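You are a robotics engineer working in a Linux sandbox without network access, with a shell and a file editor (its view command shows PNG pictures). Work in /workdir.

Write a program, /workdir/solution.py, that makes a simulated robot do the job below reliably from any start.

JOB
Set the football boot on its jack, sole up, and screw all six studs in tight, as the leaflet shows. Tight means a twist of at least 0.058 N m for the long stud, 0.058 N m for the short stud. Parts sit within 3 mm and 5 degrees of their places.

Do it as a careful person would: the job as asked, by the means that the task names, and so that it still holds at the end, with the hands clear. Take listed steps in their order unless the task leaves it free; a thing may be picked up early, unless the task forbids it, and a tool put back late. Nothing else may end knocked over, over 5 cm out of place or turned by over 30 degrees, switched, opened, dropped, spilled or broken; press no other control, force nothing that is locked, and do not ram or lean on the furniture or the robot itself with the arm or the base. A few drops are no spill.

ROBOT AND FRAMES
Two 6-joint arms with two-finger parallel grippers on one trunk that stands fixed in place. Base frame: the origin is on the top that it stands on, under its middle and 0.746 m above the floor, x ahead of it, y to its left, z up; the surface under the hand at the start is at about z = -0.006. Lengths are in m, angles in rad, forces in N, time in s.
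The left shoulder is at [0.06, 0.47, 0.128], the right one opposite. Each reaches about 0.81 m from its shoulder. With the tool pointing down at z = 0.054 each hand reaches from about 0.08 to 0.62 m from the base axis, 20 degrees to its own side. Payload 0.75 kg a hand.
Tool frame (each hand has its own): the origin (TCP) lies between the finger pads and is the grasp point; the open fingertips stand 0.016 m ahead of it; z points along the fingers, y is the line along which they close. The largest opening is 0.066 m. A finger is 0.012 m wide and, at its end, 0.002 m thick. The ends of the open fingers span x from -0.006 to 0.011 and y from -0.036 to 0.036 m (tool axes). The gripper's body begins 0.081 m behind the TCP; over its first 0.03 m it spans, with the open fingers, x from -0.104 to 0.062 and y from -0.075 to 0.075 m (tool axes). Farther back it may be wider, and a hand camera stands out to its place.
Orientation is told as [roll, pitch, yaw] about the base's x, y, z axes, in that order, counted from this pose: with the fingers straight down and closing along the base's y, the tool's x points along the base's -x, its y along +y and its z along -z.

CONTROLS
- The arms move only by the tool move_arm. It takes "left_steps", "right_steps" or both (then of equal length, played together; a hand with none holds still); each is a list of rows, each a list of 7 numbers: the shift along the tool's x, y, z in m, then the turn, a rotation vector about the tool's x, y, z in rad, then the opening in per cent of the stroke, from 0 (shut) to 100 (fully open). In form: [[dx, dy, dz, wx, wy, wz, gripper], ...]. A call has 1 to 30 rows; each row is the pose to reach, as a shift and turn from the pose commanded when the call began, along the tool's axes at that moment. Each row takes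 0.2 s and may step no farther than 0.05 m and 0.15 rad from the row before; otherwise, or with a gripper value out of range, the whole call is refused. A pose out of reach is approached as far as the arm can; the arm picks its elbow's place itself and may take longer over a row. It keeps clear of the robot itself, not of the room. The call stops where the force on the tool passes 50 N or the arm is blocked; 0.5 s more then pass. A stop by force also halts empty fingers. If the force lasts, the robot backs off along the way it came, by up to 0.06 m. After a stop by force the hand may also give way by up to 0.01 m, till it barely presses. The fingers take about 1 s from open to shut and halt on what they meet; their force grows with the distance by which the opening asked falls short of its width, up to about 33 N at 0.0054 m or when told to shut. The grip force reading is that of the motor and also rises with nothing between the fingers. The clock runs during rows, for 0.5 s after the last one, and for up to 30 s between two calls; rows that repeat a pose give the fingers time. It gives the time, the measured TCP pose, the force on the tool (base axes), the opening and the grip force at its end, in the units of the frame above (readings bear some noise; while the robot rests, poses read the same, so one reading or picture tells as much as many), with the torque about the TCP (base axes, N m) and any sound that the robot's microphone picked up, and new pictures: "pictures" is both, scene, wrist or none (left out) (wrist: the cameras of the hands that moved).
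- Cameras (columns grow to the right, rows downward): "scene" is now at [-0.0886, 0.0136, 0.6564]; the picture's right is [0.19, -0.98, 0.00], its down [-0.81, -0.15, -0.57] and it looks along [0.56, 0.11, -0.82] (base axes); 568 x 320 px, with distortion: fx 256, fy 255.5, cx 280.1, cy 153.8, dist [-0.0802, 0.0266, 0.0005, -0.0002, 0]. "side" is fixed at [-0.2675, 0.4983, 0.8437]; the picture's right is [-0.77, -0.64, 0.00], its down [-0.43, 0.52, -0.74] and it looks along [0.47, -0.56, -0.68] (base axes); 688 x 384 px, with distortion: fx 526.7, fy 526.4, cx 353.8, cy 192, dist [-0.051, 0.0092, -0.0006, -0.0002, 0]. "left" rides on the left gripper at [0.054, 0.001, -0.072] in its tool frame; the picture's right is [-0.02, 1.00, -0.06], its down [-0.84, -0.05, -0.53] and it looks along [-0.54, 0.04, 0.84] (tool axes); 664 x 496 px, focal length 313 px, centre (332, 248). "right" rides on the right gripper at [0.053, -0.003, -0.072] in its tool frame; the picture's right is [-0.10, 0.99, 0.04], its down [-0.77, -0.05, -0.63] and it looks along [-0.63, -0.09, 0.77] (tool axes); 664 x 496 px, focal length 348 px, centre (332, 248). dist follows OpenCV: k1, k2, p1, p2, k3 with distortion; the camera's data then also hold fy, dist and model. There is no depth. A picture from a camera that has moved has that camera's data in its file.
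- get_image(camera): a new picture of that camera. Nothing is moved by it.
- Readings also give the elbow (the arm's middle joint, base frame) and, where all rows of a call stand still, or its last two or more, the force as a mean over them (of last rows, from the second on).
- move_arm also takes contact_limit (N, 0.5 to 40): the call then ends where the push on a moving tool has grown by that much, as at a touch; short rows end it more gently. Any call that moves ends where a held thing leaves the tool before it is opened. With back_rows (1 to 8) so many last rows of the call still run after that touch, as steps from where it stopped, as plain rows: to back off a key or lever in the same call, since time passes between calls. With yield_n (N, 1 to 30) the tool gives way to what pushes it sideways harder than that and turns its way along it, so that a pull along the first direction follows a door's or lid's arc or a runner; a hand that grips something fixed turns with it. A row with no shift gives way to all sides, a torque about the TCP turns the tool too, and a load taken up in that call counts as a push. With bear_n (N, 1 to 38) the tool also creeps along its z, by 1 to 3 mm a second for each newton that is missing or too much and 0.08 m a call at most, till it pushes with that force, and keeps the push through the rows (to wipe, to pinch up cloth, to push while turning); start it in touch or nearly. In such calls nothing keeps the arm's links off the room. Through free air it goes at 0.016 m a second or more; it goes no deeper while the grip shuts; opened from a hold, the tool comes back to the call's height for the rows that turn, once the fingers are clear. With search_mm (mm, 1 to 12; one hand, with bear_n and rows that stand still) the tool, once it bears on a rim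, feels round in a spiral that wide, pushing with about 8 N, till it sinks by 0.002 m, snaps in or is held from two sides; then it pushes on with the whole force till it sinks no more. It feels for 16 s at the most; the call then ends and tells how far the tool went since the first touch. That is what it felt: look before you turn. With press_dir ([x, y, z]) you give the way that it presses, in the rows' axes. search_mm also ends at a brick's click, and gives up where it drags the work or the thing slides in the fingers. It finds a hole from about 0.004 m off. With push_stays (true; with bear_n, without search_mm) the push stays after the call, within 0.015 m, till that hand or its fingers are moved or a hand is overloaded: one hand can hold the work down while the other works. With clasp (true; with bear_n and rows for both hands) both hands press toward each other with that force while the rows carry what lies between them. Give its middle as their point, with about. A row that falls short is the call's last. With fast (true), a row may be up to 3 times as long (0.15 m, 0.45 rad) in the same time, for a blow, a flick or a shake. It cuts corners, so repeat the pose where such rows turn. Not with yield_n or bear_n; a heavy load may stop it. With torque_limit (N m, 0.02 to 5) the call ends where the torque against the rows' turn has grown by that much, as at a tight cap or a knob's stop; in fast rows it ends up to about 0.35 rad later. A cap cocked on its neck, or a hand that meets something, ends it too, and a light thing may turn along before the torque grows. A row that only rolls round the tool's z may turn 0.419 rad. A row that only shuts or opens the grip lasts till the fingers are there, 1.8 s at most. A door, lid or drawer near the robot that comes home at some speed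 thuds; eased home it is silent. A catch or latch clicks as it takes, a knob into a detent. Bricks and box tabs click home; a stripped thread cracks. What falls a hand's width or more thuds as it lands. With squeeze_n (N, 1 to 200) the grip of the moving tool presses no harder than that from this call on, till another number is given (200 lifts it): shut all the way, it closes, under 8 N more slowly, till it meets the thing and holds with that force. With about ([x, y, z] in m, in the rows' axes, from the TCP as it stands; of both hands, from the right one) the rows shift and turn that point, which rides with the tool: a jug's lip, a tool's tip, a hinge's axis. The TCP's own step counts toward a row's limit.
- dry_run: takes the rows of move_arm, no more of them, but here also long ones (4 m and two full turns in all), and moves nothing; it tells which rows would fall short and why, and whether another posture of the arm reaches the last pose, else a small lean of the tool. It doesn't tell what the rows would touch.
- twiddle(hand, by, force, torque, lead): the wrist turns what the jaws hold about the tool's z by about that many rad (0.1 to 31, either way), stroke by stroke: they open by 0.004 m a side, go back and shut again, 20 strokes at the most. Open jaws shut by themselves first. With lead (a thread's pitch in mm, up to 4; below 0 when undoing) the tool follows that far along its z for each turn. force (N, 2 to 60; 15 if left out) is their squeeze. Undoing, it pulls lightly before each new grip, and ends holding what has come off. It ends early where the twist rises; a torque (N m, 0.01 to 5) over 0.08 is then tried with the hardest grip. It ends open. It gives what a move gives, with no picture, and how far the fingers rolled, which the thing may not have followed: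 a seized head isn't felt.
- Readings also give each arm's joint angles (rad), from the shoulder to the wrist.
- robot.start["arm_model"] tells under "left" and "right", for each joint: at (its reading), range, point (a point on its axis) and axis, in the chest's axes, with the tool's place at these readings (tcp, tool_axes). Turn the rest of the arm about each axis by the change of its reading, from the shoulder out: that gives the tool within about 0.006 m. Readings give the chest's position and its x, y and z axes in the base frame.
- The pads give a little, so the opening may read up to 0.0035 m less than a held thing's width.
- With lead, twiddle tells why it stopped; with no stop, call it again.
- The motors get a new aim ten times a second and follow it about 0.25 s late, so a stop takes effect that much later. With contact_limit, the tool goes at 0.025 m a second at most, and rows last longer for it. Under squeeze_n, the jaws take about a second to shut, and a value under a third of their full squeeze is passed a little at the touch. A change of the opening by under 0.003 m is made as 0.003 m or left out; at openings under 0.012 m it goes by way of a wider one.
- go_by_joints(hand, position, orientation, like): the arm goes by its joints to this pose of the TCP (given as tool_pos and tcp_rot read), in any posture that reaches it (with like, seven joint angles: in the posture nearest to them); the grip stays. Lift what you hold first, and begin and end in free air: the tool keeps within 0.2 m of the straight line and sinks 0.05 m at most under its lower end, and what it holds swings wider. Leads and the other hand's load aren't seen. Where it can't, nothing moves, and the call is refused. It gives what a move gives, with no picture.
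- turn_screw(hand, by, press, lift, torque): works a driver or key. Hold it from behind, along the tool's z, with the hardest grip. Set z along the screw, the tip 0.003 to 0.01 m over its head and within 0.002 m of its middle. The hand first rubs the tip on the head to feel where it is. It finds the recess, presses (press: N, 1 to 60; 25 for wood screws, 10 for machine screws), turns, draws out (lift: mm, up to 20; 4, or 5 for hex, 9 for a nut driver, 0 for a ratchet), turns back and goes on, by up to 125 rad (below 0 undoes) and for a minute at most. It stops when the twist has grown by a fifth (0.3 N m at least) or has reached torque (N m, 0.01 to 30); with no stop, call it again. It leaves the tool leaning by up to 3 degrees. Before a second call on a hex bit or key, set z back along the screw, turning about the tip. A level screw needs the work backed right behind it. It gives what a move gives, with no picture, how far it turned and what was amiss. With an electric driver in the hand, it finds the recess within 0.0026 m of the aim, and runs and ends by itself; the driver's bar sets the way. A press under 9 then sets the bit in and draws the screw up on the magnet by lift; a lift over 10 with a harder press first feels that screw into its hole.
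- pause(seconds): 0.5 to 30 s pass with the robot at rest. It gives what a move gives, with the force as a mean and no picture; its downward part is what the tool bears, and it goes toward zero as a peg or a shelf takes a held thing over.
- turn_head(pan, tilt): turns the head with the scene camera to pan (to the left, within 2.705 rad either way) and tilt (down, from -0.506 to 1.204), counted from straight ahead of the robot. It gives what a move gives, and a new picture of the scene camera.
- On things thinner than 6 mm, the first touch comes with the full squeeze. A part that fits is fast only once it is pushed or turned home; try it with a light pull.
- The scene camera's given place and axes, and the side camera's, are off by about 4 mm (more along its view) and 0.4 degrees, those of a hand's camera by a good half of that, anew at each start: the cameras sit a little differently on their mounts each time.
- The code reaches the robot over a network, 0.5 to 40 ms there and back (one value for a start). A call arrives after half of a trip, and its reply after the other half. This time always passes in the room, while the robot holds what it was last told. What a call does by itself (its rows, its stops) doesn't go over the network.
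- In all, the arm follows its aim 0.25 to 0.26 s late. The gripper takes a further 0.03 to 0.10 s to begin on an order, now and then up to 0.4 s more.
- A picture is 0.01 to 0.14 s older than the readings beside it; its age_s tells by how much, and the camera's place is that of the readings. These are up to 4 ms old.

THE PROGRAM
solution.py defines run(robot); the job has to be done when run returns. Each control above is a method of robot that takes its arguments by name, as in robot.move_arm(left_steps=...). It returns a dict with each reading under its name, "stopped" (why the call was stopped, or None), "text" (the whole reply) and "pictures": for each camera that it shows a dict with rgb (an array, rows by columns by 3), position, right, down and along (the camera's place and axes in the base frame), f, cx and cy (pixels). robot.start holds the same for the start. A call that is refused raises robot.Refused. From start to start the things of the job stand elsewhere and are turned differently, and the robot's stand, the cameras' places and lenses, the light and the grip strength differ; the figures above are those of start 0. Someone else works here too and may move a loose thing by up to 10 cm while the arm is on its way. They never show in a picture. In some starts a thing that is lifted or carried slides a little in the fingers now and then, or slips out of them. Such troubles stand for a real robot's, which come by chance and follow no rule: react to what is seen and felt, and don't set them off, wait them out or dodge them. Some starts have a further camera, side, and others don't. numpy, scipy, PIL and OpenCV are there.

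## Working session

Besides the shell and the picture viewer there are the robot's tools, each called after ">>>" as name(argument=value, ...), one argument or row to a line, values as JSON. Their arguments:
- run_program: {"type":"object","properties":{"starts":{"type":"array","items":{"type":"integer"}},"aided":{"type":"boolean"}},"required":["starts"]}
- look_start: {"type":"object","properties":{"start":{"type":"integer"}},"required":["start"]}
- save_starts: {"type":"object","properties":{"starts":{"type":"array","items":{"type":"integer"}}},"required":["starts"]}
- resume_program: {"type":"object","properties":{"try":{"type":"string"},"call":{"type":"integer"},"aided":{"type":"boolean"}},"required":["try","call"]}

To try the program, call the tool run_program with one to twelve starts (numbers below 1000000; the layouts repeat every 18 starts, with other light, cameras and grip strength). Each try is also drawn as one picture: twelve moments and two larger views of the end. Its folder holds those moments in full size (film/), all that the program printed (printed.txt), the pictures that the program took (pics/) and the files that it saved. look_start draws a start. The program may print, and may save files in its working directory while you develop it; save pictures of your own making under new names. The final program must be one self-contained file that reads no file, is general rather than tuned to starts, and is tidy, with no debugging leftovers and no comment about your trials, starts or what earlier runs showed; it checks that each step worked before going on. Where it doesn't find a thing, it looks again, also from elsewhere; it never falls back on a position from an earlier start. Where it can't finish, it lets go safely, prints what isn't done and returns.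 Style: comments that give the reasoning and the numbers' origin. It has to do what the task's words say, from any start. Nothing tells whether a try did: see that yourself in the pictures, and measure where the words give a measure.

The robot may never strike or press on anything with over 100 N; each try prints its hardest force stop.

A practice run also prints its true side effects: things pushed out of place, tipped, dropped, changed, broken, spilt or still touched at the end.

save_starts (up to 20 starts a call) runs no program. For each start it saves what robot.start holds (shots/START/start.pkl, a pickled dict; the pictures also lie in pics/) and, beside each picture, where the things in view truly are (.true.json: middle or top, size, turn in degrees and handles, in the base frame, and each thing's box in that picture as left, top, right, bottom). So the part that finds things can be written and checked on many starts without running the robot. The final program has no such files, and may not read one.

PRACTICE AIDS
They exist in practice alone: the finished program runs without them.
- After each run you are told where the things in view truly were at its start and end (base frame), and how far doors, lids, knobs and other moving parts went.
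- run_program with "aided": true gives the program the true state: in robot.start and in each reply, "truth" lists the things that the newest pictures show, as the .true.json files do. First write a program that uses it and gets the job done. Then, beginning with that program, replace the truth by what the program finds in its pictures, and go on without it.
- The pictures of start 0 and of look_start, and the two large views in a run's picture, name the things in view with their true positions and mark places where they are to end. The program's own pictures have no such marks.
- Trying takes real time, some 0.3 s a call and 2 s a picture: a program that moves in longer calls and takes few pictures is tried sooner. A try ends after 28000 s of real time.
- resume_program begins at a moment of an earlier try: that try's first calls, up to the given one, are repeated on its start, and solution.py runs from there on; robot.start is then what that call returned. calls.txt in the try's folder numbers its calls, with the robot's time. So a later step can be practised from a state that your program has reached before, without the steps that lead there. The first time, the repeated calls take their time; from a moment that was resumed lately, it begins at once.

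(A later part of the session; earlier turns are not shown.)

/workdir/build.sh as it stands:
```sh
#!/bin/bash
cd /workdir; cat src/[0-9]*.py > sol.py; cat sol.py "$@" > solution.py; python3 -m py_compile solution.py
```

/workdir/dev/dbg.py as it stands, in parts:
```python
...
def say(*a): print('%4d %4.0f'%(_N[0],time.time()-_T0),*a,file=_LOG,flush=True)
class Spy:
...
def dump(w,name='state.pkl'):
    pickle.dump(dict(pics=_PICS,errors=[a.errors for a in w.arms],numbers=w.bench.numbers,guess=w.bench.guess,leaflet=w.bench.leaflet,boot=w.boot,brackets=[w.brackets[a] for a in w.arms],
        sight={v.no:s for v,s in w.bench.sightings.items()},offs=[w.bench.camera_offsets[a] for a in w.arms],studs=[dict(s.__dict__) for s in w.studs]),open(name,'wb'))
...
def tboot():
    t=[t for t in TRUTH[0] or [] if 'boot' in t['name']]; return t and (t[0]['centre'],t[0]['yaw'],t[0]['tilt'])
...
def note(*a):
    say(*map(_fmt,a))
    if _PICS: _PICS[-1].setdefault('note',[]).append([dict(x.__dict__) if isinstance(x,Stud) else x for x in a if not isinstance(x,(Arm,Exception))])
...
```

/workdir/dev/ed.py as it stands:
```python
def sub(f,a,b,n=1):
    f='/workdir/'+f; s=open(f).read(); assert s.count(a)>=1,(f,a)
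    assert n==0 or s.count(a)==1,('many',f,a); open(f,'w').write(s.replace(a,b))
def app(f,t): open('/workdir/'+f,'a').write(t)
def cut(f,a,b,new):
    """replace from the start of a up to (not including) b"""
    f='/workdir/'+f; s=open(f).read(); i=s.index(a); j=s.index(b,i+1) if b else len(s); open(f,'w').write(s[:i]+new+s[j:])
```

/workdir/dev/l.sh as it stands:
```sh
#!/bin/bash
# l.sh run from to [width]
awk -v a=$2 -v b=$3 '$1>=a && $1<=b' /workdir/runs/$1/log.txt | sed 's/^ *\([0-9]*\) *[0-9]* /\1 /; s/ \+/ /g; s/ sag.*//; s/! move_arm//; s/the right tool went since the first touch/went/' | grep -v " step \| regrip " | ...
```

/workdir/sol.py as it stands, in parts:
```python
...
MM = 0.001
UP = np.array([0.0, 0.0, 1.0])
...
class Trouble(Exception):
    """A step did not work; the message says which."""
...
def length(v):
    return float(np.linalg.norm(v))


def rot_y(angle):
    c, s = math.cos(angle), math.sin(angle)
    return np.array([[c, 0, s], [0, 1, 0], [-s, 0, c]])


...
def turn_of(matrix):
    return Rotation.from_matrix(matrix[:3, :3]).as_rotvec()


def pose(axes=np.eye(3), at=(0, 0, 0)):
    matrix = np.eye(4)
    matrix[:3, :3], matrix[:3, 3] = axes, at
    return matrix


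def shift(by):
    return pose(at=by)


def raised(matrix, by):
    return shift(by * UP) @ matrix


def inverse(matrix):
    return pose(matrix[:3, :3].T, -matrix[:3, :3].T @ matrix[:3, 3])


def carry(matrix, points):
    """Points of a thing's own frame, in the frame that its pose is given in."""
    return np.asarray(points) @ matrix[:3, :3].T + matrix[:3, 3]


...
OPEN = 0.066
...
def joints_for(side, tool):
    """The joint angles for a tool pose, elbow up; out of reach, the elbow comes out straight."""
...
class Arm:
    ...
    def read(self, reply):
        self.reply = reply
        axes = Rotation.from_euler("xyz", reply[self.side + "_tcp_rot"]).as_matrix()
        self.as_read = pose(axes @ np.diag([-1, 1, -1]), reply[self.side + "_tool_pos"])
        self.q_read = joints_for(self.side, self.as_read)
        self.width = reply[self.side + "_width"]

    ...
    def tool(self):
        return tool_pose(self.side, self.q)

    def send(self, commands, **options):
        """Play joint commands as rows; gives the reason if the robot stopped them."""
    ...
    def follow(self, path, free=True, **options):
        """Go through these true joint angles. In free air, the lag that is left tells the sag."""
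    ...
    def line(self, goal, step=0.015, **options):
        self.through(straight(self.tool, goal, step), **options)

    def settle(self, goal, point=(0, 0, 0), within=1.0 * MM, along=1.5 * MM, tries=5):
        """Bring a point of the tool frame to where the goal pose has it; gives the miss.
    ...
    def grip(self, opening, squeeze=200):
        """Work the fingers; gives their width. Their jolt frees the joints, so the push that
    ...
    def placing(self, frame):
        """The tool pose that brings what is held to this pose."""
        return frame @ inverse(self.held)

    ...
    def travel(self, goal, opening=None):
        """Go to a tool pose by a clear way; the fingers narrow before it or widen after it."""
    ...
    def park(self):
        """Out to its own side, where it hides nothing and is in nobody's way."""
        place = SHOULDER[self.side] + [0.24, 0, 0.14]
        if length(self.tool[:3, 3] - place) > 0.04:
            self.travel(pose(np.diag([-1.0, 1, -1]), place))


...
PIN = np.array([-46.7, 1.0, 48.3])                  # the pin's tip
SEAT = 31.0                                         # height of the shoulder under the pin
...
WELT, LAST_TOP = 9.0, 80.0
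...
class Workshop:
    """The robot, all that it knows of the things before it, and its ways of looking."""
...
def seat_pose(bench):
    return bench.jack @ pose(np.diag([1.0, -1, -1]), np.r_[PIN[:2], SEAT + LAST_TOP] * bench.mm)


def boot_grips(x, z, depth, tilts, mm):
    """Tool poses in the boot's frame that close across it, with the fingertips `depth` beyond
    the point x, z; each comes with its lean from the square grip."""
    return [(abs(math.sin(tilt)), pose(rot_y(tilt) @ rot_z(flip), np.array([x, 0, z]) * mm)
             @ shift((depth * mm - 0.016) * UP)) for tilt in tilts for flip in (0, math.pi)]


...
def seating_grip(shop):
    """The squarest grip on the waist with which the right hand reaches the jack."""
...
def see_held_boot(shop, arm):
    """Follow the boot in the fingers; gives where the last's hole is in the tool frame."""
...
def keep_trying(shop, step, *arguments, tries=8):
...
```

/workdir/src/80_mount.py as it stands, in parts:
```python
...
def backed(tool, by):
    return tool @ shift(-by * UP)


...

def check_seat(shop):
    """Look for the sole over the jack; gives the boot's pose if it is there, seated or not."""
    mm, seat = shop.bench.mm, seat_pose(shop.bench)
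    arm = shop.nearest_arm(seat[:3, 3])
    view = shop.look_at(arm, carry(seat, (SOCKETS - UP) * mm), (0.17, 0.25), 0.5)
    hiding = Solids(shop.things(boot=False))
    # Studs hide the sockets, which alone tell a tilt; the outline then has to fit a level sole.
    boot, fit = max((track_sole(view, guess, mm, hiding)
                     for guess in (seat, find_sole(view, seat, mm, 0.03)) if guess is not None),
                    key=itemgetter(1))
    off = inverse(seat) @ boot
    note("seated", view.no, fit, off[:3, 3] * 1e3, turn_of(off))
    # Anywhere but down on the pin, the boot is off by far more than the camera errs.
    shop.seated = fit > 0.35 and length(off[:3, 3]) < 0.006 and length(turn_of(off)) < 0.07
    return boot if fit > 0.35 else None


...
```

```bash
cd /workdir
cat > dev/e22.py <<'E'
def waist_grips(mm):
    return boot_grips(32, 5, 16, np.arange(-0.75, 0.1, 0.15), mm)
PADS=np.array([0.003,0,0.013])
def perch_pose(bench):
    return bench.jack @ pose(rot_y(0.17) @ np.diag([1.0, -1, -1]), PIN * bench.mm) @ shift(-LAST_TOP*bench.mm*UP)
def seat_boot(shop):
    arm, mm, seat, perch = shop.right, shop.bench.mm, seat_pose(shop.bench), perch_pose(shop.bench)
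    axes=(perch@seating_grip(shop))[:3,:3]
    def lean(boot): return pose(axes, carry(arm.placing(boot), PADS)) @ shift(-PADS)
    def off():
        hole=see_held_boot(shop,arm); b=inverse(seat)@arm.tool@arm.held
        return (carry(inverse(seat) @ arm.tool, hole) - LAST_TOP * mm * UP)*1e3, turn_of(b), tboot()
    shop.left.park(); note('taken',arm,axes[:,2])
    see_held_boot(shop, arm)
    arm.travel(lean(raised(perch, 0.06)))
    ex,ey=seat[:3,0],seat[:3,1]
    for method,dy in (('B',0),('C',0),('A',0),('B',2),('C',-2),('A',2)):
        see_held_boot(shop, arm)
        if length(turn_of(inverse(lean(perch))@arm.placing(perch)))>0.05:
            p=shift(0.008*ex)@perch
            arm.line(lean(raised(p,0.014)),0.006); arm.settle(lean(raised(p,0.01)),PADS,tries=1)
            arm.send([arm.command]*10,bear_n=5,press_dir=[float(x) for x in -arm.as_read[2,:3]])
            note('repivot',*off()); arm.line(raised(arm.tool,0.02),0.006); see_held_boot(shop, arm)
        p=shift((0 if method=='A' else 0.004)*ex+dy*MM*ey)@perch
        arm.line(lean(raised(p,0.01)),0.006)
        hole=see_held_boot(shop, arm)
        miss=arm.settle(lean(raised(p,0.004)),hole)
        down=[float(x) for x in -arm.as_read[2,:3]]
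        if method=='A':
            arm.send([arm.command] * 5, bear_n=5, search_mm=5, press_dir=down); say([l for l in arm.reply['text'].split('\n') if 'sank' in l or 'search' in l or 'spiral' in l]); note('A mid',*off())
        t=arm.tool; way=(lean(seat)-t)[:3,3]@ex
        zig=0.0025*(method=='C')
        tools=[t]*5+[shift(way*k/20*ex+zig*math.sin(k*math.pi/2)*(k<13)*ey)@t for k in range(1,21)]
        arm.follow([joints_for('right',x) for x in tools+tools[-1:]*4],free=False,bear_n=5,press_dir=down)
        note('RESULT',method,dy,*off(),miss@seat[:3,:3]*1e3,arm)
        arm.line(raised(arm.tool,0.035),0.006)
    raise ValueError('end')
def run(robot):
    w=Workshop(Spy(robot))
    try:
        keep_trying(w, Workshop.get_bearings, tries=3); keep_trying(w,mount_boot,tries=2)
    except Exception: say(traceback.format_exc()[-200:])
    dump(w)
E
./build.sh dev/dbg.py dev/e22.py
```

```text
(no output)
```

>>> run_program(
  starts=[61,59,46,41,50,54,55,63],
  aided=true,
)

```text
start 61: the program ran to its end; ended at 398 s after 151 calls; force stops 0; side effects: boot is still touched; picture: runs/033_start61/film.png
truly, at the start (base frame, m): football boot middle [0.287, 0.248, 0.032], turned -110.0 degrees; long stud middle [0.265, -0.012, 0.001], turned -67.0 degrees; long stud middle [0.237, 0.04, 0.001], turned 105.0 degrees; short stud middle [0.224, -0.047, 0.001], turned -122.0 degrees; short stud middle [0.47, -0.179, 0.001], turned 62.0 degrees; short stud middle [0.286, 0.102, 0.01], turned 49.0 degrees; short stud middle [0.483, -0.114, 0.001], turned -61.0 degrees; leaflet middle [0.612, 0.174, 0.126], turned -80.0 degrees
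truly, at the end (base frame, m): football boot middle [0.319, 0.058, 0.073], turned -81.0 degrees; long stud middle [0.265, -0.012, 0.001], turned -67.0 degrees; long stud middle [0.237, 0.04, 0.001], turned 105.0 degrees; short stud middle [0.224, -0.047, 0.001], turned -122.0 degrees; short stud middle [0.47, -0.179, 0.001], turned 62.0 degrees; short stud middle [0.286, 0.102, 0.01], turned 49.0 degrees; short stud middle [0.483, -0.114, 0.001], turned -61.0 degrees; leaflet middle [0.612, 0.174, 0.126], turned -80.0 degrees

start 59: the program ran to its end; ended at 397 s after 151 calls; force stops 0; side effects: boot is still touched; picture: runs/033_start59/film.png
truly, at the start (base frame, m): football boot middle [0.266, 0.287, 0.04], turned -173.0 degrees; long stud middle [0.381, 0.026, 0.007], turned 169.0 degrees; long stud middle [0.19, 0.123, 0.017], turned 10.0 degrees; short stud middle [0.126, -0.032, 0.007], turned 146.0 degrees; short stud middle [0.265, 0.103, 0.017], turned 157.0 degrees; short stud middle [0.16, -0.157, 0.007], turned -97.0 degrees; short stud middle [0.208, 0.093, 0.017], turned -9.0 degrees; leaflet middle [0.537, 0.082, 0.132], turned -80.0 degrees
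truly, at the end (base frame, m): football boot middle [0.223, 0.073, 0.086], turned -79.0 degrees; long stud middle [0.381, 0.026, 0.007], turned 169.0 degrees; long stud middle [0.19, 0.123, 0.017], turned 10.0 degrees; short stud middle [0.126, -0.032, 0.007], turned 146.0 degrees; short stud middle [0.265, 0.103, 0.017], turned 157.0 degrees; short stud middle [0.16, -0.157, 0.007], turned -97.0 degrees; short stud middle [0.208, 0.093, 0.017], turned -9.0 degrees; leaflet middle [0.537, 0.082, 0.132], turned -80.0 degrees

start 46: the program ran to its end; ended at 350 s after 136 calls; force stops 0; side effects: boot is still touched; picture: runs/033_start46/film.png
truly, at the start (base frame, m): football boot middle [0.219, 0.255, 0.033], turned -104.0 degrees; long stud middle [0.378, -0.231, 0.001], turned 82.0 degrees; long stud middle [0.285, -0.225, 0.001], turned 105.0 degrees; short stud middle [0.405, 0.096, 0.001], turned -136.0 degrees; short stud middle [0.398, -0.055, 0.001], turned -13.0 degrees; short stud middle [0.281, 0.055, 0.01], turned -9.0 degrees; short stud middle [0.207, -0.093, 0.001], turned -161.0 degrees; leaflet middle [0.581, 0.027, 0.126], turned -90.0 degrees
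truly, at the end (base frame, m): football boot middle [0.283, 0.034, 0.083], turned -88.0 degrees; long stud middle [0.378, -0.231, 0.001], turned 82.0 degrees; long stud middle [0.285, -0.225, 0.001], turned 105.0 degrees; short stud middle [0.405, 0.096, 0.001], turned -136.0 degrees; short stud middle [0.398, -0.055, 0.001], turned -13.0 degrees; short stud middle [0.281, 0.055, 0.01], turned -9.0 degrees; short stud middle [0.207, -0.093, 0.001], turned -161.0 degrees; leaflet middle [0.581, 0.027, 0.126], turned -90.0 degrees

start 41: the program ran to its end; ended at 374 s after 146 calls; force stops 0; side effects: boot is still touched; picture: runs/033_start41/film.png
truly, at the start (base frame, m): football boot middle [0.266, 0.287, 0.04], turned -173.0 degrees; long stud middle [0.381, 0.026, 0.007], turned 169.0 degrees; long stud middle [0.19, 0.123, 0.017], turned -142.0 degrees; short stud middle [0.126, -0.032, 0.007], turned 146.0 degrees; short stud middle [0.265, 0.103, 0.017], turned 157.0 degrees; short stud middle [0.16, -0.157, 0.007], turned -97.0 degrees; short stud middle [0.208, 0.093, 0.017], turned -9.0 degrees
truly, at the end (base frame, m): football boot middle [0.222, 0.073, 0.087], turned -80.0 degrees; long stud middle [0.381, 0.026, 0.007], turned 169.0 degrees; long stud middle [0.19, 0.123, 0.017], turned -142.0 degrees; short stud middle [0.126, -0.032, 0.007], turned 146.0 degrees; short stud middle [0.265, 0.103, 0.017], turned 157.0 degrees; short stud middle [0.16, -0.157, 0.007], turned -97.0 degrees; short stud middle [0.208, 0.093, 0.017], turned -9.0 degrees; leaflet middle [0.537, 0.082, 0.132], turned -80.0 degrees

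start 50: the program ran to its end; ended at 375 s after 148 calls; force stops 0; side effects: boot is still touched; picture: runs/033_start50/film.png
truly, at the start (base frame, m): football boot middle [0.236, 0.244, 0.035], turned 175.0 degrees; long stud middle [0.315, -0.022, 0.003], turned 5.0 degrees; long stud middle [0.193, -0.117, 0.003], turned 5.0 degrees; short stud middle [0.254, -0.109, 0.003], turned -33.0 degrees; short stud middle [0.373, -0.169, 0.003], turned -127.0 degrees; short stud middle [0.178, -0.015, 0.003], turned -16.0 degrees; short stud middle [0.267, 0.1, 0.003], turned 37.0 degrees; leaflet middle [0.524, -0.055, 0.128], turned -95.0 degrees
truly, at the end (base frame, m): football boot middle [0.231, 0.005, 0.098], turned -91.0 degrees; long stud middle [0.315, -0.022, 0.003], turned 5.0 degrees; long stud middle [0.193, -0.117, 0.003], turned 5.0 degrees; short stud middle [0.254, -0.109, 0.003], turned -33.0 degrees; short stud middle [0.178, -0.015, 0.003], turned -16.0 degrees; short stud middle [0.267, 0.1, 0.003], turned 37.0 degrees; leaflet middle [0.524, -0.055, 0.128], turned -95.0 degrees

start 54: the program ran to its end; ended at 356 s after 142 calls; force stops 0; side effects: boot is still touched; picture: runs/033_start54/film.png
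truly, at the start (base frame, m): football boot middle [0.278, 0.18, 0.034], turned -162.0 degrees; long stud middle [0.246, -0.271, 0.002], turned -180.0 degrees; long stud middle [0.353, -0.266, 0.002], turned 103.0 degrees; short stud middle [0.303, 0.022, 0.011], turned 146.0 degrees; short stud middle [0.208, -0.091, 0.002], turned 4.0 degrees; short stud middle [0.258, -0.304, 0.002], turned -148.0 degrees; short stud middle [0.328, -0.309, 0.002], turned -128.0 degrees; leaflet middle [0.494, -0.037, 0.127], turned -77.0 degrees
truly, at the end (base frame, m): football boot middle [0.263, -0.016, 0.088], turned -76.0 degrees; long stud middle [0.246, -0.271, 0.002], turned -180.0 degrees; long stud middle [0.353, -0.266, 0.002], turned 103.0 degrees; short stud middle [0.303, 0.022, 0.011], turned 146.0 degrees; short stud middle [0.208, -0.091, 0.002], turned 4.0 degrees; short stud middle [0.258, -0.304, 0.002], turned -148.0 degrees; short stud middle [0.328, -0.309, 0.002], turned -128.0 degrees; leaflet middle [0.494, -0.037, 0.127], turned -77.0 degrees

start 55: the program ran to its end; ended at 372 s after 140 calls; force stops 0; side effects: boot is still touched; picture: runs/033_start55/film.png
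truly, at the start (base frame, m): football boot middle [0.365, 0.205, 0.028], turned 166.0 degrees; long stud middle [0.23, -0.145, -0.003], turned 159.0 degrees; long stud middle [0.444, 0.109, -0.003], turned 175.0 degrees; short stud middle [0.306, 0.016, 0.007], turned 74.0 degrees; short stud middle [0.21, -0.217, -0.003], turned 19.0 degrees; short stud middle [0.223, -0.004, -0.003], turned -59.0 degrees; short stud middle [0.475, 0.043, -0.003], turned 160.0 degrees; leaflet middle [0.605, 0.038, 0.123], turned -91.0 degrees
truly, at the end (base frame, m): football boot middle [0.327, 0.039, 0.077], turned -90.0 degrees; long stud middle [0.233, -0.078, -0.003], turned 100.0 degrees; long stud middle [0.444, 0.109, -0.003], turned 175.0 degrees; short stud middle [0.306, 0.016, 0.007], turned 74.0 degrees; short stud middle [0.21, -0.217, -0.003], turned 19.0 degrees; short stud middle [0.223, -0.004, -0.003], turned -59.0 degrees; short stud middle [0.475, 0.043, -0.003], turned 160.0 degrees; leaflet middle [0.605, 0.038, 0.123], turned -91.0 degrees

start 63: the program ran to its end; ended at 351 s after 138 calls; force stops 0; side effects: boot is still touched; picture: runs/033_start63/film.png
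truly, at the start (base frame, m): football boot middle [0.226, 0.215, 0.039], turned -118.0 degrees; long stud middle [0.277, -0.036, 0.016], turned 35.0 degrees; long stud middle [0.282, -0.301, 0.006], turned 55.0 degrees; short stud middle [0.344, -0.071, 0.016], turned 7.0 degrees; short stud middle [0.315, -0.12, 0.006], turned -107.0 degrees; short stud middle [0.247, 0.047, 0.016], turned 64.0 degrees; short stud middle [0.234, -0.223, 0.006], turned 134.0 degrees; leaflet middle [0.524, 0.059, 0.132], turned -60.0 degrees
truly, at the end (base frame, m): football boot middle [0.274, -0.024, 0.089], turned -75.0 degrees; long stud middle [0.277, -0.036, 0.016], turned 35.0 degrees; long stud middle [0.282, -0.301, 0.006], turned 55.0 degrees; short stud middle [0.344, -0.071, 0.016], turned 7.0 degrees; short stud middle [0.315, -0.12, 0.006], turned -107.0 degrees; short stud middle [0.247, 0.047, 0.016], turned 64.0 degrees; short stud middle [0.234, -0.223, 0.006], turned 134.0 degrees; leaflet middle [0.524, 0.059, 0.132], turned -60.0 degrees
```

```bash
cd /workdir && cat > dev/seat.py <<'E'
import sys,glob,re
for d in sorted(glob.glob('/workdir/runs/%s_start*'%sys.argv[1])):
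    L=open(d+'/log.txt').read().split('\n'); o=d[-2:]+' '
    num=lambda s:[float(x) for x in re.findall(r'-?\d+\.?\d*',s)]
    o+=' '.join(l.split()[3] for l in L if ' taken ' in l)+' piv '+' '.join(str(num(l)[-2]) for l in [l for l in L if ' held ' in l][:3])
    print(o)
    for l in L:
        if 'RESULT' in l or 'A mid' in l:
            b=re.findall(r'\[[^\]]*\]',l); p=num(b[0]); print('   ',' '.join(l.split('[')[0].split()[2:]).replace('RESULT ',''),'OK' if p[2]>-7 else '--','%d,%d,%d t%.2f'%(*p,num(b[1])[1]),end=';')
        if 'TROUBLE' in l or 'out of reach' in l: print(l[:60],end='')
    print()
E
python3 dev/seat.py 033; grep -h -B3 "A mid" runs/033_start54/log.txt | cut -c1-250
```

```text
41 w55.2 piv -0.0 -0.0 -0.0
    B 0 OK 0,0,0 t-0.00;    C 0 OK 0,0,0 t0.00;    A mid OK 0,0,-2 t-0.02;    A 0 OK 0,0,0 t-0.01;    B 2 OK 0,1,0 t-0.00;    C -2 OK 0,0,0 t-0.00;    A mid OK 0,1,-2 t-0.02;    A 2 OK -1,0,0 t-0.00;
46 w54.3 piv -0.0 -0.0 0.0
    B 0 OK -1,0,0 t-0.00;    C 0 OK -1,1,0 t-0.00;    A mid OK 0,1,-3 t-0.04;    A 0 OK -1,0,0 t-0.01;    B 2 OK -1,1,0 t-0.00;    C -2 OK -1,0,0 t-0.00;    A mid OK 0,1,-2 t-0.02;    A 2 OK -1,0,0 t-0.01;
50 w54.8 piv 0.0 -0.0 0.0
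    B 0 OK -1,-4,0 t-0.00;    C 0 OK -1,-4,0 t0.00;    A mid -- 0,-4,-9 t-0.08;    A 0 OK -1,-5,0 t-0.00;    B 2 OK -1,-4,0 t-0.00;    C -2 OK -1,-4,0 t-0.00;    A mid -- -5,4,-19 t-0.19;    A 2 -- -11,4,-20 t-0.21;
54 w54.9 piv -0.0 -0.0 0.0
    B 0 OK 0,0,-1 t-0.00;    C 0 OK 0,0,-1 t-0.00;    A mid OK 0,0,-1 t-0.01;    A 0 OK 0,0,-1 t-0.01;    B 2 OK 0,0,-1 t-0.01;    C -2 OK 0,0,-1 t-0.00;    A mid OK 0,1,-1 t-0.00;    A 2 OK 0,0,-1 t-0.01;
55 w51.4 piv -0.0 -0.0 0.0
    B 0 OK -1,0,0 t0.00;    C 0 OK -1,0,0 t0.00;    A mid OK 0,0,-2 t-0.02;    A 0 OK -1,0,0 t0.00;    B 2 OK -1,0,0 t0.00;    C -2 OK -1,0,0 t0.01;    A mid OK -1,0,0 t0.01;    A 2 OK -1,0,0 t-0.00;
59 w54.5 piv 0.01 -0.0 0.0
    B 0 OK 0,0,-1 t0.00;    C 0 OK 0,0,0 t0.00;    A mid OK 0,0,-1 t0.00;    A 0 OK 0,0,-1 t0.00;    B 2 OK 0,0,0 t0.00;    C -2 OK 0,0,0 t0.00;    A mid OK 0,0,-6 t-0.05;    A 2 OK 0,0,-1 t0.00;
61 w51.0 piv 0.0 -0.0 -0.0
    B 0 OK 0,0,-2 t-0.01;    C 0 OK 0,-1,-1 t0.01;    A mid OK 0,-1,-2 t-0.01;    A 0 OK 0,-1,-1 t-0.00;    B 2 OK 0,0,-1 t0.00;    C -2 OK 0,-1,-1 t0.01;    A mid OK 0,0,-4 t-0.02;    A 2 OK 0,-1,-2 t-0.00;
63 w54.6 piv 0.0 -0.0 0.0
    B 0 -- -1,0,-14 t-0.13;    C 0 OK 0,0,0 t0.00;    A mid OK 0,0,0 t0.00;    A 0 OK 0,0,0 t-0.00;    B 2 OK 0,0,0 t0.00;    C -2 OK 0,0,0 t0.00;    A mid OK 0,0,0 t0.00;    A 2 OK 0,0,0 t-0.00;
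  93  289    ! move_arm ['the right tool went since the first touch: [-0.0022, 0.0036, -0.0059]', 'stopped in row 5 (right hand): it sank and bears again, or is held from two sides; the commanded pose is now t']
  93  289 ['stopped in row 5 (right hand): it sank and bears again, or is held from two sides; the commanded pose is now the measured one']
  94  296 held 0.432 [-1.73  0.42  1.48] [-0.    0.13 -0.  ]
  94  296 A mid [ 0.8   0.41 -1.23] [ 0.   -0.01  0.01] ([0.264, -0.016, 0.066], -77.0, 0)
--
 138  489    ! move_arm ['the right tool went since the first touch: [-0.0024, 0.005, -0.0069]', 'stopped in row 5 (right hand): it sank and bears again, or is held from two sides; the commanded pose is now t']
 138  489 ['stopped in row 5 (right hand): it sank and bears again, or is held from two sides; the commanded pose is now the measured one']
 139  492 held 0.435 [-1.37  0.02  1.24] [0.  0.1 0. ]
 139  492 A mid [ 0.51  1.06 -1.45] [ 0.   -0.   -0.01] ([0.264, -0.016, 0.066], -76.0, 0)
```

```bash
cd /workdir
cd dev && python3 - <<'E'
from ed import *
sub('src/80_mount.py','''def waist_grips(mm):
    return boot_grips(21, 5, 30,''','''def waist_grips(mm):
    """As near the boot's balance point as its width allows, so that it does not pivot."""
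    return boot_grips(32, 5, 16,''')
cut('src/80_mount.py','def seat_boot','def check_seat','''def seat_boot(shop):
    """Get the last's hole onto the pin, which is too close a fit to be hit by sight.

    With its toe in the cradle and its last on top of the pin, the boot slopes by 0.17 rad.
    As it is drawn back from there under a light push, weaving a little, the pin's rim dips into
    the hole and guides it down.
    """
    arm, jack, mm = shop.right, shop.bench.jack, shop.bench.mm
    seat, pads = seat_pose(shop.bench), np.array([0.003, 0, 0.013])
    sloping = jack @ pose(rot_y(0.17) @ np.diag([1.0, -1, -1]), PIN * mm) @ shift(-LAST_TOP * mm * UP)
    axes = (sloping @ seating_grip(shop))[:3, :3]

    def holding(boot, offset):
        # The hand keeps its lean: if the boot has pivoted between the pads, the jack rights it.
        return pose(axes, carry(arm.placing(boot), pads) + jack[:3, :3] @ offset * MM) @ shift(-pads)

    shop.left.park()
    see_held_boot(shop, arm)
    arm.travel(holding(sloping, 40 * UP))
    for aside in (0, 0, 3, -3):
        see_held_boot(shop, arm)
        arm.line(holding(sloping, [4, aside, 10]), 0.006)
        hole = see_held_boot(shop, arm)
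        arm.settle(holding(sloping, [4, aside, 4]), hole)
        back = (holding(seat, 0 * UP) - arm.tool)[:3, 3] @ jack[:3, 0]
        weave = [2.5 * MM, 0, -2.5 * MM, 0] * 3 + [0] * 8
        path = [joints_for(arm.side, shift(jack[:3, :2] @ offset) @ arm.tool)
                for offset in zip(np.linspace(0, back, len(weave)), weave)]
        # The rows' axes are those of the tool as it is read.
        arm.follow([arm.q] * 5 + path + path[-1:] * 4, free=False, bear_n=5,
                   press_dir=[float(part) for part in -arm.as_read[2, :3]])
        off = carry(inverse(seat) @ arm.tool, see_held_boot(shop, arm)) - LAST_TOP * mm * UP
        note("searched", off * 1e3, arm)
        if -off[2] < (PIN[2] - SEAT) * mm / 3 and length(off[:2]) < 0.008:
            shop.boot = seat
            arm.grip(OPEN)
            arm.line(backed(arm.tool, 0.06), 0.01)
            return
        arm.line(raised(arm.tool, max(0.015, 0.035 + off[2])), 0.006)
    raise Trouble("the boot does not go onto the pin")


''')
E
cat t32.py; grep -n "in hand\|gripped" ../runs/032_start57/log.txt | cut -c1-170 | head -12; python3 t32.py 032_start57:68,69,72,73,74,75,77
```

```text
from off import *
# run:view,view ... : crops of the noted stud with its fitted edges
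ims=[]
for a in sys.argv[1:]:
    run,nos=a.split(':'); w,V,S=load(run)
    for n in map(int,nos.split(',')):
        v=V[n]; ds=[x for nn in v.note for x in nn if isinstance(x,dict)] or [x for nn in V[n+1].note for x in nn if isinstance(x,dict)]
        s=studs_of(ds[:1])[0]
        P=carry(s.frame,stud_edges(s.kind,carry(inverse(s.frame),v.eye)/s.mm)[0]*s.mm)
        ims.append(np.hstack([crop(v,s.place,size=190,label=run[9:]),crop(v,s.place,size=190,pts=[P])]))
tile(ims,3)
9:  53  127 gripped [-0.2   0.02  0.01] 0.013
12:  71  164 gripped [-0.25 -0.26 -0.46] 0.015
15:  93  204 gripped [ 0.96  0.43 -0.12] 0.015
18: 114  240 gripped [-0.31 -1.24 -1.16] 0.015
21: 133  272 gripped [-0.41 -0.02  0.12] 0.015
39: 192  454 gripped [ 0.41 -0.33  0.42] 0.015
40: 196  466 in hand 41 0.451 0.451 [-0.13  0.11  0.87] est y75 t1 | truth ('short', [0.211, -0.137, 0.142], 166.0, 2)
44: 203  476 in hand 42 0.452 0.452 [-0.49  0.26  0.28] est y54 t0 | truth ('short', [0.229, -0.147, 0.113], 145.0, 0)
106: 309  601 gripped [ 0.65  0.29 -0.35] 0.015
107: 313  610 in hand 48 0.402 0.426 [ 0.42 -0.42 -1.65] est y74 t1 | truth ('short', [0.21, -0.094, 0.131], 165.0, 0)
111: 323  623 in hand 49 0.432 0.445 [ 0.05 -0.06 -0.64] est y58 t0 | truth ('short', [0.241, -0.104, 0.113], 149.0, 1)
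173: 428  753 gripped [-0.32  0.8   0.28] 0.015
```

View /workdir/dev/v.png

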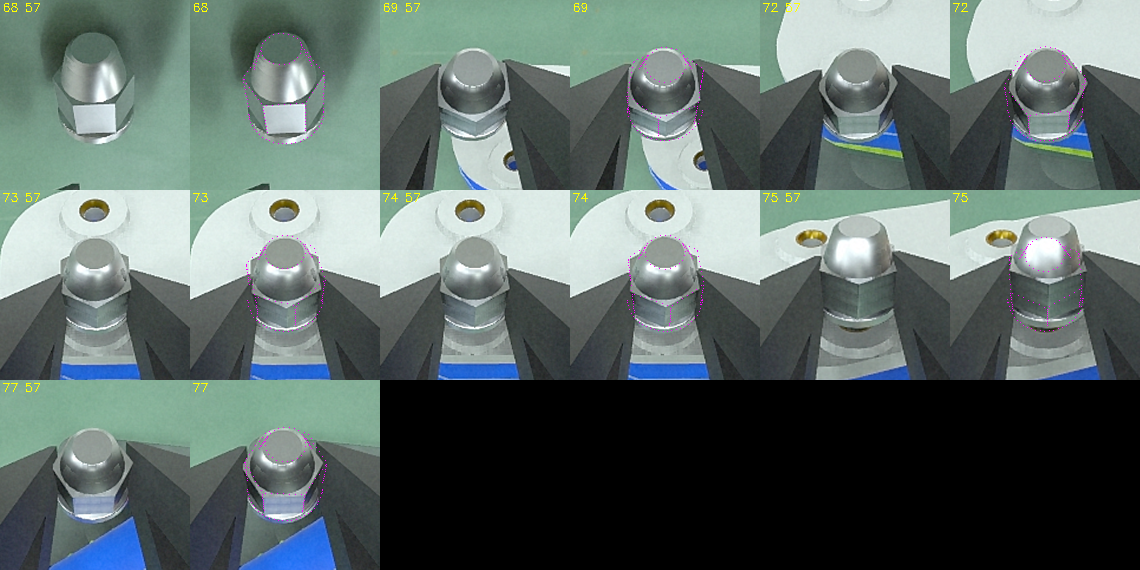

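```bash
cd /workdir && grep -h -B8 "pulled" /dev/null; for d in runs/03[02]_*; do grep "in hand" $d/log.txt | awk -v d=${d##*/} '($6<0.31 || $7>$6+0.03){printf "%s:%s(%s %s) ", d,$5,$6,$7}'; done; echo; for d in runs/03[02]_*; do grep -E "caught\?|pulled" $d/log.txt | grep -B1 pulled | sed "s/^/${d##*t}/; s/ \+/ /g"; done; cat runs/03[02]_*/log.txt | grep "caught?" | python3 -c "
import sys,re,numpy as np
a=np.array([[float(x) for x in re.findall(r'-?\d+\.\d*',l)[:3]] for l in sys.stdin]); print(len(a),np.median(a,0),np.percentile(np.hypot(a[:,0],a[:,1]),[50,75,90,95]))"; dev/l.sh 032_start55 795 830; dev/l.sh 032_start59 690 715
```

```text
030_start36:66(0.289 0.332) 030_start36:74(0.283 0.356) 030_start37:65(0.372 0.404) 030_start37:66(0.300 0.312) 030_start37:74(0.307 0.312) 030_start37:81(0.283 0.306) 030_start37:94(0.296 0.298) 030_start37:95(0.286 0.294) 030_start39:51(0.303 0.319) 030_start39:66(0.332 0.383) 030_start39:87(0.355 0.405) 030_start41:79(0.268 0.262) 030_start41:80(0.294 0.287) 030_start41:95(0.288 0.304) 030_start41:97(0.298 0.314) 030_start44:38(0.291 0.331) 030_start44:39(0.319 0.358) 030_start44:52(0.248 0.383) 030_start44:66(0.289 0.341) 030_start44:73(0.379 0.467) 030_start44:74(0.388 0.491) 030_start45:49(0.155 0.188) 030_start45:50(0.164 0.213) 030_start45:51(0.141 0.159) 030_start45:52(0.182 0.204) 030_start45:53(0.238 0.242) 030_start46:87(0.302 0.236) 030_start47:49(0.319 0.377) 030_start50:53(0.343 0.412) 030_start50:73(0.117 0.123) 030_start50:74(0.177 0.165) 030_start50:94(0.423 0.457) 030_start50:95(0.428 0.461) 030_start50:96(0.425 0.464) 030_start50:98(0.401 0.442) 030_start50:126(0.372 0.408) 030_start50:127(0.327 0.392) 030_start50:129(0.345 0.381) 030_start50:132(0.321 0.370) 030_start51:43(0.290 0.319) 030_start51:44(0.267 0.318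) 030_start51:45(0.287 0.294) 030_start51:46(0.295 0.301) 032_start53:68(0.462 0.506) 032_start53:69(0.436 0.474) 032_start53:76(0.285 0.291) 032_start54:74(0.304 0.326) 032_start54:80(0.339 0.371) 032_start54:81(0.309 0.324) 032_start55:86(0.276 0.263) 032_start55:93(0.318 0.352) 032_start56:72(0.280 0.247) 032_start56:73(0.296 0.310) 032_start57:69(0.233 0.262) 032_start57:73(0.304 0.323) 032_start57:74(0.286 0.357) 032_start57:75(0.223 0.252) 032_start59:53(0.382 0.419) 032_start59:60(0.320 0.352) 032_start59:73(0.297 0.306) 032_start59:74(0.274 0.275) 032_start59:75(0.286 0.289) 032_start60:74(0.368 0.404) 032_start63:69(0.278 0.297) 
36 708 1066 caught? [-1.53 0.18 2.48] [-0.27 -0.23 -2.9 ]
36 712 1073 pulled 0.701 [-1.47 -1.73 1.39]
37 349 674 caught? [-2.41 0.45 0.01] [-2.21 -0.5 -0.95]
37 352 678 pulled 3.784 [-0.42 -0.76 5.87]
40 479 767 caught? [-0.05 -2.83 -0.1 ] [-2.52 -1.29 0.07]
40 483 775 pulled 3.072 [-0.5 -0.66 5.52]
41 450 863 caught? [ 2.09 -0.78 0.23] [-1.7 0.95 1.12]
41 453 868 pulled 4.448 [-0.9 -1.03 4.43]
41--
41 705 1199 caught? [-3.34 1.42 1.53] [-1.4 -2.59 -2.61]
41 707 1202 pulled 3.516 [ 0.85 -0.08 3.5 ]
45 423 691 caught? [ -1.7 -2.38 -12.69] [ 3.34 -6.19 10.96]
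45 425 693 pulled 6.966 [0.32 0.32 5.71]
47 469 790 caught? [-3.53 1.83 -1.1 ] [-3.02 -2.75 -0.52]
47 471 792 pulled 5.380 [0.6 0.2 4.86]
47 483 808 caught? [-3.27 2.46 -0.66] [-2.39 -3.29 -0.79]
47 485 810 pulled 4.174 [ 0.37 -0.2 4.07]
50 689 1183 caught? [-1.93 -0.7 -2.72] [-3.15 -0.51 1.23]
50 692 1187 pulled 5.242 [-0.19 0.35 3.92]
50--
50 800 1340 caught? [-1.72 -0.1 0.41] [-1.34 -0.17 -1.15]
50 802 1343 pulled 1.796 [0.26 0.39 4.27]
50 959 1562 caught? [-2.91 -1.09 0.13] [-1.42 2.23 -1.63]
50 961 1565 pulled 5.747 [-0.4 -0.42 5.3 ]
50 973 1582 caught? [-0.63 -1.44 2.64] [ 1.49 0.79 -2.57]
50 976 1585 pulled 4.712 [-0.25 0.74 5.32]
51 196 485 caught? [-4.22 3.25 -4.09] [-4.93 -4.07 2.08]
51 198 487 pulled 3.945 [-0.05 -0.53 3.98]
51--
51 882 1349 caught? [-5.3 -0.95 -0.64] [-4.7 -2.53 -0.93]
51 884 1352 pulled 4.476 [0.89 0.42 4.01]
55 811 1294 caught? [-1.51 1.24 -0.64] [ 0.42 1.91 -0.63]
55 814 1298 pulled 7.123 [-0.37 -0.23 6.08]
57 712 1103 caught? [-2.46 0.57 2.58] [-1.11 -0.23 -3.43]
57 716 1109 pulled 2.750 [ 1.07 -1.63 3. ]
59 707 1092 caught? [-1.77 0.16 -3.11] [-2.38 -1.72 2.05]
59 710 1096 pulled 3.523 [-0.36 -0.37 3.8 ]
59--
59 846 1289 caught? [-3.54 -2.2 -0.94] [-3.18 2.68 -1. ]
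59 848 1291 pulled 7.286 [0.04 0.78 7.3 ]
60 794 1243 caught? [1.54 0.87 1.35] [-2.07 -0.61 -0.55]
60 798 1251 pulled 1.531 [-0.96 -0.41 1.9 ]
122 [-0.16  -0.095 -0.11 ] [0.80015508 1.26265324 2.0431093  3.09831007]
798 gripped [-0.42 0.64 -0.15] 0.014
801 in hand 92 0.341 0.344 [-0.23 -0.41 -1.69] est y-29 t0 | truth ('long ', [0.365, 0.123, 0.131], 59.0, 1)
801 so 0.341 0.333 [-0. -0.37 -0.01] [0. 0. 0.02]
801 socket 92 0.634 [-2.6 -3.1 -1.06]
809 down [-0.98 0.02 -0.17] [ 0.55 -0.72 1.88] w14.4 g33 F[-3.5 3.3 8.7] T[0.08 0.07 0.01]
811 in hand 93 0.318 0.352 [-0.01 0.31 -1.68] est y-44 t0 | truth ('long ', [0.348, 0.098, 0.107], 44.0, 0)
811 so 0.318 0.330 [0.01 0.37 0.01] [-0. 0. -0.]
811 socket 93 0.550 [1.48 1.14 1.04]
811 caught? [-1.51 1.24 -0.64] [ 0.42 1.91 -0.63]
814 in hand 94 0.392 0.417 [-0.13 0.04 -1.59] est y-45 t0 | truth ('long ', [0.347, 0.097, 0.113], 44.0, 0)
814 so 0.392 0.385 [-0.13 0.02 -0.01] [ 0. -0. -0.01]
814 socket 94 0.520 [0.69 1.86 0.08]
814 pulled 7.123 [-0.37 -0.23 6.08]
815 TROUBLE the thread does not catch the long stud
825 inspect 95 long 0.949 [370.23 190.49 -1.72] est y30 t89 | truth ('long ', [0.366, 0.187, -0.003], 30.0, 90) 0.301
825 plan left 5 slant 55.000
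828 pick 96 left long 1.299 [-0.25 -0.17 0.37] 1.264 est y30 t89 | truth ('long ', [0.366, 0.187, -0.003], 30.0, 90)
695 gripped [ 0.55 -1.73 -0.16] 0.016
699 in hand 73 0.297 0.306 [-0.24 -1.68 -0.46] est y135 t2 | truth ('long ', [0.181, 0.12, 0.161], -136.0, 2)
699 so 0.297 0.289 [-0.35 -1.64 0.04] [-0. -0. 0.02]
699 socket 73 0.726 [ 1.3 0.26 -1.23]
705 down [-0.51 -0.66 0.12] [ 1.33 1.38 -1.39] w13.9 g33 F[-0.6 1.9 4.3] T[-0.11 0.01 -0.03]
707 in hand 74 0.274 0.275 [ 0.16 -1.61 -0.47] est y135 t0 | truth ('long ', [0.201, 0.137, 0.125], 178.0, 2)
707 so 0.274 0.284 [ 0.16 -1.63 0. ] [0. 0. 0.23]
707 socket 74 0.706 [ 0.24 -0.3 0.88]
707 caught? [-1.77 0.16 -3.11] [-2.38 -1.72 2.05]
710 in hand 75 0.286 0.289 [ 0.01 0.37 -0.75] est y136 t0 | truth ('long ', [0.2, 0.137, 0.129], 178.0, 1)
710 so 0.286 0.307 [ 0.02 0.32 -0. ] [-0. -0. 0.02]
710 socket 75 0.713 [-0.42 -0.63 0.99]
710 pulled 3.523 [-0.36 -0.37 3.8 ]
711 TROUBLE the thread does not catch the long stud
```

```bash
cd /workdir && dev/l.sh 032_start58 45 120 170 | head -20; dev/l.sh 032_start62 30 125 170 | tail -22 | head -14; cd dev; cat t34.py | head -20
```

```text
45 inspect 17 short 1.251 [300.61 141.72 0.94] est y-3 t89 | truth ('short', [0.298, 0.141, 0.004], -5.0, 90) 0.449
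47 inspect 18 long 1.291 [342.63 -37.61 0.94] est y-80 t89 | truth ('long ', [0.34, -0.04, 0.004], -82.0, 90) 0.712
51 inspect 19 short 1.353 [255.4 -82.69 0.94] est y-76 t89 | truth ('short', [0.253, -0.081, 0.004], -77.0, 90) 0.485
53 inspect 20 long 0.977 [294.46 53.45 0.94] est y93 t89 | truth ('long ', [0.294, 0.054, 0.004], 89.0, 90) 0.418
55 inspect 21 long 0.638 [ 463.93 -168.87 0.94] est y-70 t89 | truth ('short', [0.384, -0.156, 0.004], -48.0, 90) 0.070
57 inspect 22 long 0.567 [ 463.91 -168.86 0.94] est y-70 t89 | truth ('short', [0.384, -0.156, 0.004], -48.0, 90) 0.131
59 inspect 23 long 0.365 [ 463.24 -167.99 0.94] est y-73 t89 | truth ('short', [0.384, -0.156, 0.004], -48.0, 90) 0.030
63 inspect 24 long 0.667 [368.28 223.71 2.76] est y17 t47 | truth ('short', [0.298, 0.141, 0.004], -5.0, 90) 0.095
65 inspect 25 long 0.552 [368.31 223.73 2.76] est y17 t48 | truth ('short', [0.298, 0.141, 0.004], -5.0, 90) 0.029
67 inspect 26 long 0.462 [368.28 223.72 2.76] est y17 t48 | truth ('short', [0.298, 0.141, 0.004], -5.0, 90) 0.012
67 checkpoint 67 surveyed
90 inspect 36 short 1.514 [113.47 103.37 0.94] est y76 t89 | truth ('short', [0.111, 0.103, 0.004], 75.0, 90) 0.538
93 pick 37 left long 1.325 [ 0.04 1.12 -0.11] 1.240 est y93 t89 | truth ('long ', [0.294, 0.054, 0.004], 89.0, 90)
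99 gripped [ 0.63 1.82 -5.63] 0
101 TROUBLE the fingers did not close on the long stud
104 inspect 38 long 1.197 [295.67 54.45 0.94] est y93 t89 | truth ('long ', [0.294, 0.054, 0.004], 89.0, 90) 0.604
107 pick 39 left long 1.398 [-0.58 0.22 0.61] 1.182 est y93 t89 | truth ('long ', [0.294, 0.054, 0.004], 89.0, 90)
113 gripped [-0.6 1.1 -3.98] 0
115 TROUBLE the fingers did not close on the long stud
118 inspect 40 long 0.967 [295.8 54.36 0.94] est y93 t89 | truth ('long ', [0.294, 0.054, 0.004], 89.0, 90) 0.415
48 inspect 18 long 1.478 [290.73 -52.52 12.51] est y-49 t89 | truth ('long ', [0.287, -0.052, 0.015], -51.0, 90) 0.708
50 inspect 19 short 1.456 [371.42 -78.24 3.12] est y150 t89 | truth ('short', [0.368, -0.079, 0.005], 149.0, 90) 0.387
52 inspect 20 short 1.552 [ 297.07 -322.68 3.12] est y80 t89 | truth ('short', [0.291, -0.323, 0.005], 81.0, 90) 0.537
52 checkpoint 52 surveyed
58 nudged right [38. 0. 0.] [-0.37 0.83 0.18] [ 0.07 0.04 -1. ] est y40 t89 | truth ('short', [0.338, -0.161, 0.005], 21.0, 90)
62 inspect 21 short 1.436 [ 344.41 -162.24 3.12] est y44 t89 | truth ('short', [0.338, -0.161, 0.005], 44.0, 90) 0.493
66 pick 22 left long 0.506 [0.86 0.86 0.79] 0.604 est y-48 t89 | truth ('long ', [0.287, -0.052, 0.015], -51.0, 90)
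73 gripped [-0.74 0.85 -0.44] 0.013
74 TROUBLE there is no free place to lay a stud
75 TROUBLE there is no free place to lay a stud
76 TROUBLE there is no free place to lay a stud
77 TROUBLE there is no free place to lay a stud
78 TROUBLE there is no free place to lay a stud
79 TROUBLE there is no free place to lay a stud
from off import *
# run:view,.. whole pictures with the solids drawn in
ims=[]
for a in sys.argv[2:]:
    run,nos=a.split(':'); w,V,S=load(run)
    for n in map(int,nos.split(',')):
        v=V[n]; im=(255*(v.rgb[...,::-1]/255.)**.75).astype(np.uint8).copy(); w.boot=v.boot
        for fr,h,r in w.furniture():
            if h.max()>.15: continue
            for ax in range(3):
                for s1 in(1,-1):
                    for s2 in(1,-1):
                        P=np.roll(np.column_stack([np.linspace(-1,1,12),[s1]*12,[s2]*12]),ax,1)*h; P=carry(fr,P)
                        for u in v.project(P[(P-v.eye)@v.camera[:3,2]>.02]):
                            if np.abs(u).max()<2000: cv2.circle(im,(int(u[0]),int(u[1])),1,(255,0,255),-1)
        cv2.putText(im,'%s %d'%(run,v.no),(2,20),0,0.7,(0,255,255)); k=float(sys.argv[1]); ims.append(cv2.resize(im,None,fx=k,fy=k,interpolation=cv2.INTER_AREA))
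tile(ims,3 if len(ims)!=4 else 2)
```

```bash
cd /workdir
grep -c "sloping" src/80_mount.py; cd dev; python3 t34.py 0.8 032_start58:37,38 032_start62:22,18; sed -n '/def solids/,/def landmarks/p' ../src/40_bench.py | head -60
```

```text
5
    def solids(self):
        base = np.eye(4)
        # The trunk with its leaning mast, and the arms' feet.
        solids = [box(base, [-0.06, -0.06, 0], [0.06, 0.06, 0.1], 0.06),
                  rod([0, 0, 0.05], [-0.15, 0, 0.45], 0.04)]
        for shoulder in SHOULDER.values():
            solids += [box(shift(shoulder), [-0.22, -0.115, -0.14], [0.125, 0.115, -0.105]),
                       box(shift(shoulder), [-0.09, -0.09, -0.14], [0.09, 0.09, 0.04], 0.09)]
        if self.numbers is None:
            return solids + [box(base, [-1, -1, -1], [1, 1, 0.02]),
                             box(base, [0.05, -0.35, 0], [0.8, 0.4, 0.12])]
        solids.append(box(base, [-1, -1, -1], [1, 1, self.table]))
        if self.leaflet is not None:
            solids += self.sheet()
        jack, mm = self.jack, self.mm
        parts = [(jack, (-PLATE[0], -PLATE[1], -9), PLATE, 14),
                 (self.rack, (-RACK[0], -RACK[1], -9), RACK, 6),
                 (jack, (50, -17, 0), (63, 6, 64), 0),          # the cradle's post,
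                 (jack, (50, -50, 62), (63, 40, 71), 0),        # its bar
                 (jack, (50, -50, 62), (63, -43, 101), 0),      # and its cheeks
                 (jack, (50, 33, 62), (63, 40, 101), 0)]
        cone = jack @ shift(PIN * [1, 1, 0] * mm)
        parts += [(cone, (-radius, -radius, 0), (radius, radius, top), radius)
                  for radius, top in ((20, 15), (17, 22), (14, SEAT), (4, PIN[2]))]
        return solids + [box(frame, np.array(low) * mm, np.array(high) * mm, rounding * mm)
                         for frame, low, high, rounding in parts]

    def find_roughly(self, view):
        """Jack and rack in the head's picture: a dark slab with a wooden one beside it."""
        table = table_colour(view)
        wood = woodiness(view)
        dark = np.clip(2 * np.log((table[1] + 8) / (view.rgb[..., 1] + 8.0)), -0.5, 1)
        dark *= (1 - wood) * ~is_blue(view.rgb)

        def slab(image, size, rows, width):
            poses = flat_poses(rows, -0.005)
            return (mean_under(view, image, poses, rim(size, -width))
                    - mean_under(view, image, poses, rim(size, width)))

        rows = grid(np.arange(0.08, 0.56, 0.015), np.arange(-0.45, 0.45, 0.015),
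                    np.arange(0, math.pi, 0.2)).reshape(-1, 3)
        rack, rack_fit = climb(lambda rows: slab(wood, RACK, rows, 3) + slab(wood, RACK, rows, 7),
                               rows[np.argmax(slab(wood, RACK, rows, 14))], [0.007, 0.007, 0.1], 12)
        rows = np.array([(*(rack[:2] - apart * rot_z(way)[:2, 0]), way)
                         for way in (rack[2], rack[2] - math.pi)
                         for apart in np.arange(0.14, 0.3, 0.005)])
        jack, jack_fit = climb(lambda rows: slab(dark, PLATE, rows, 4) + slab(dark, PLATE, rows, 8),
                               rows[np.argmax(slab(dark, PLATE, rows, 10))], [0.004, 0.004, 0.02])
        if rack_fit < 0.7 or jack_fit < 0.2:
            return False
        self.guess = np.array([*jack[:2], -0.005, jack[2], 0.98, length((rack - jack)[:2]), 0, 0])
        self.numbers = self.guess.copy()
        return True

    def find_leaflet(self, view):
        """The leaflet in the head's picture: far more red light than the green table gives."""
        white = np.clip(np.log((view.rgb[..., 0] + 8.0) / (table_colour(view)[0] + 8)) / 0.45, 0, 1)
        edge = outline(SHEET, 0.025)[0]
        outward = unit(edge - SHEET.mean(0))
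```

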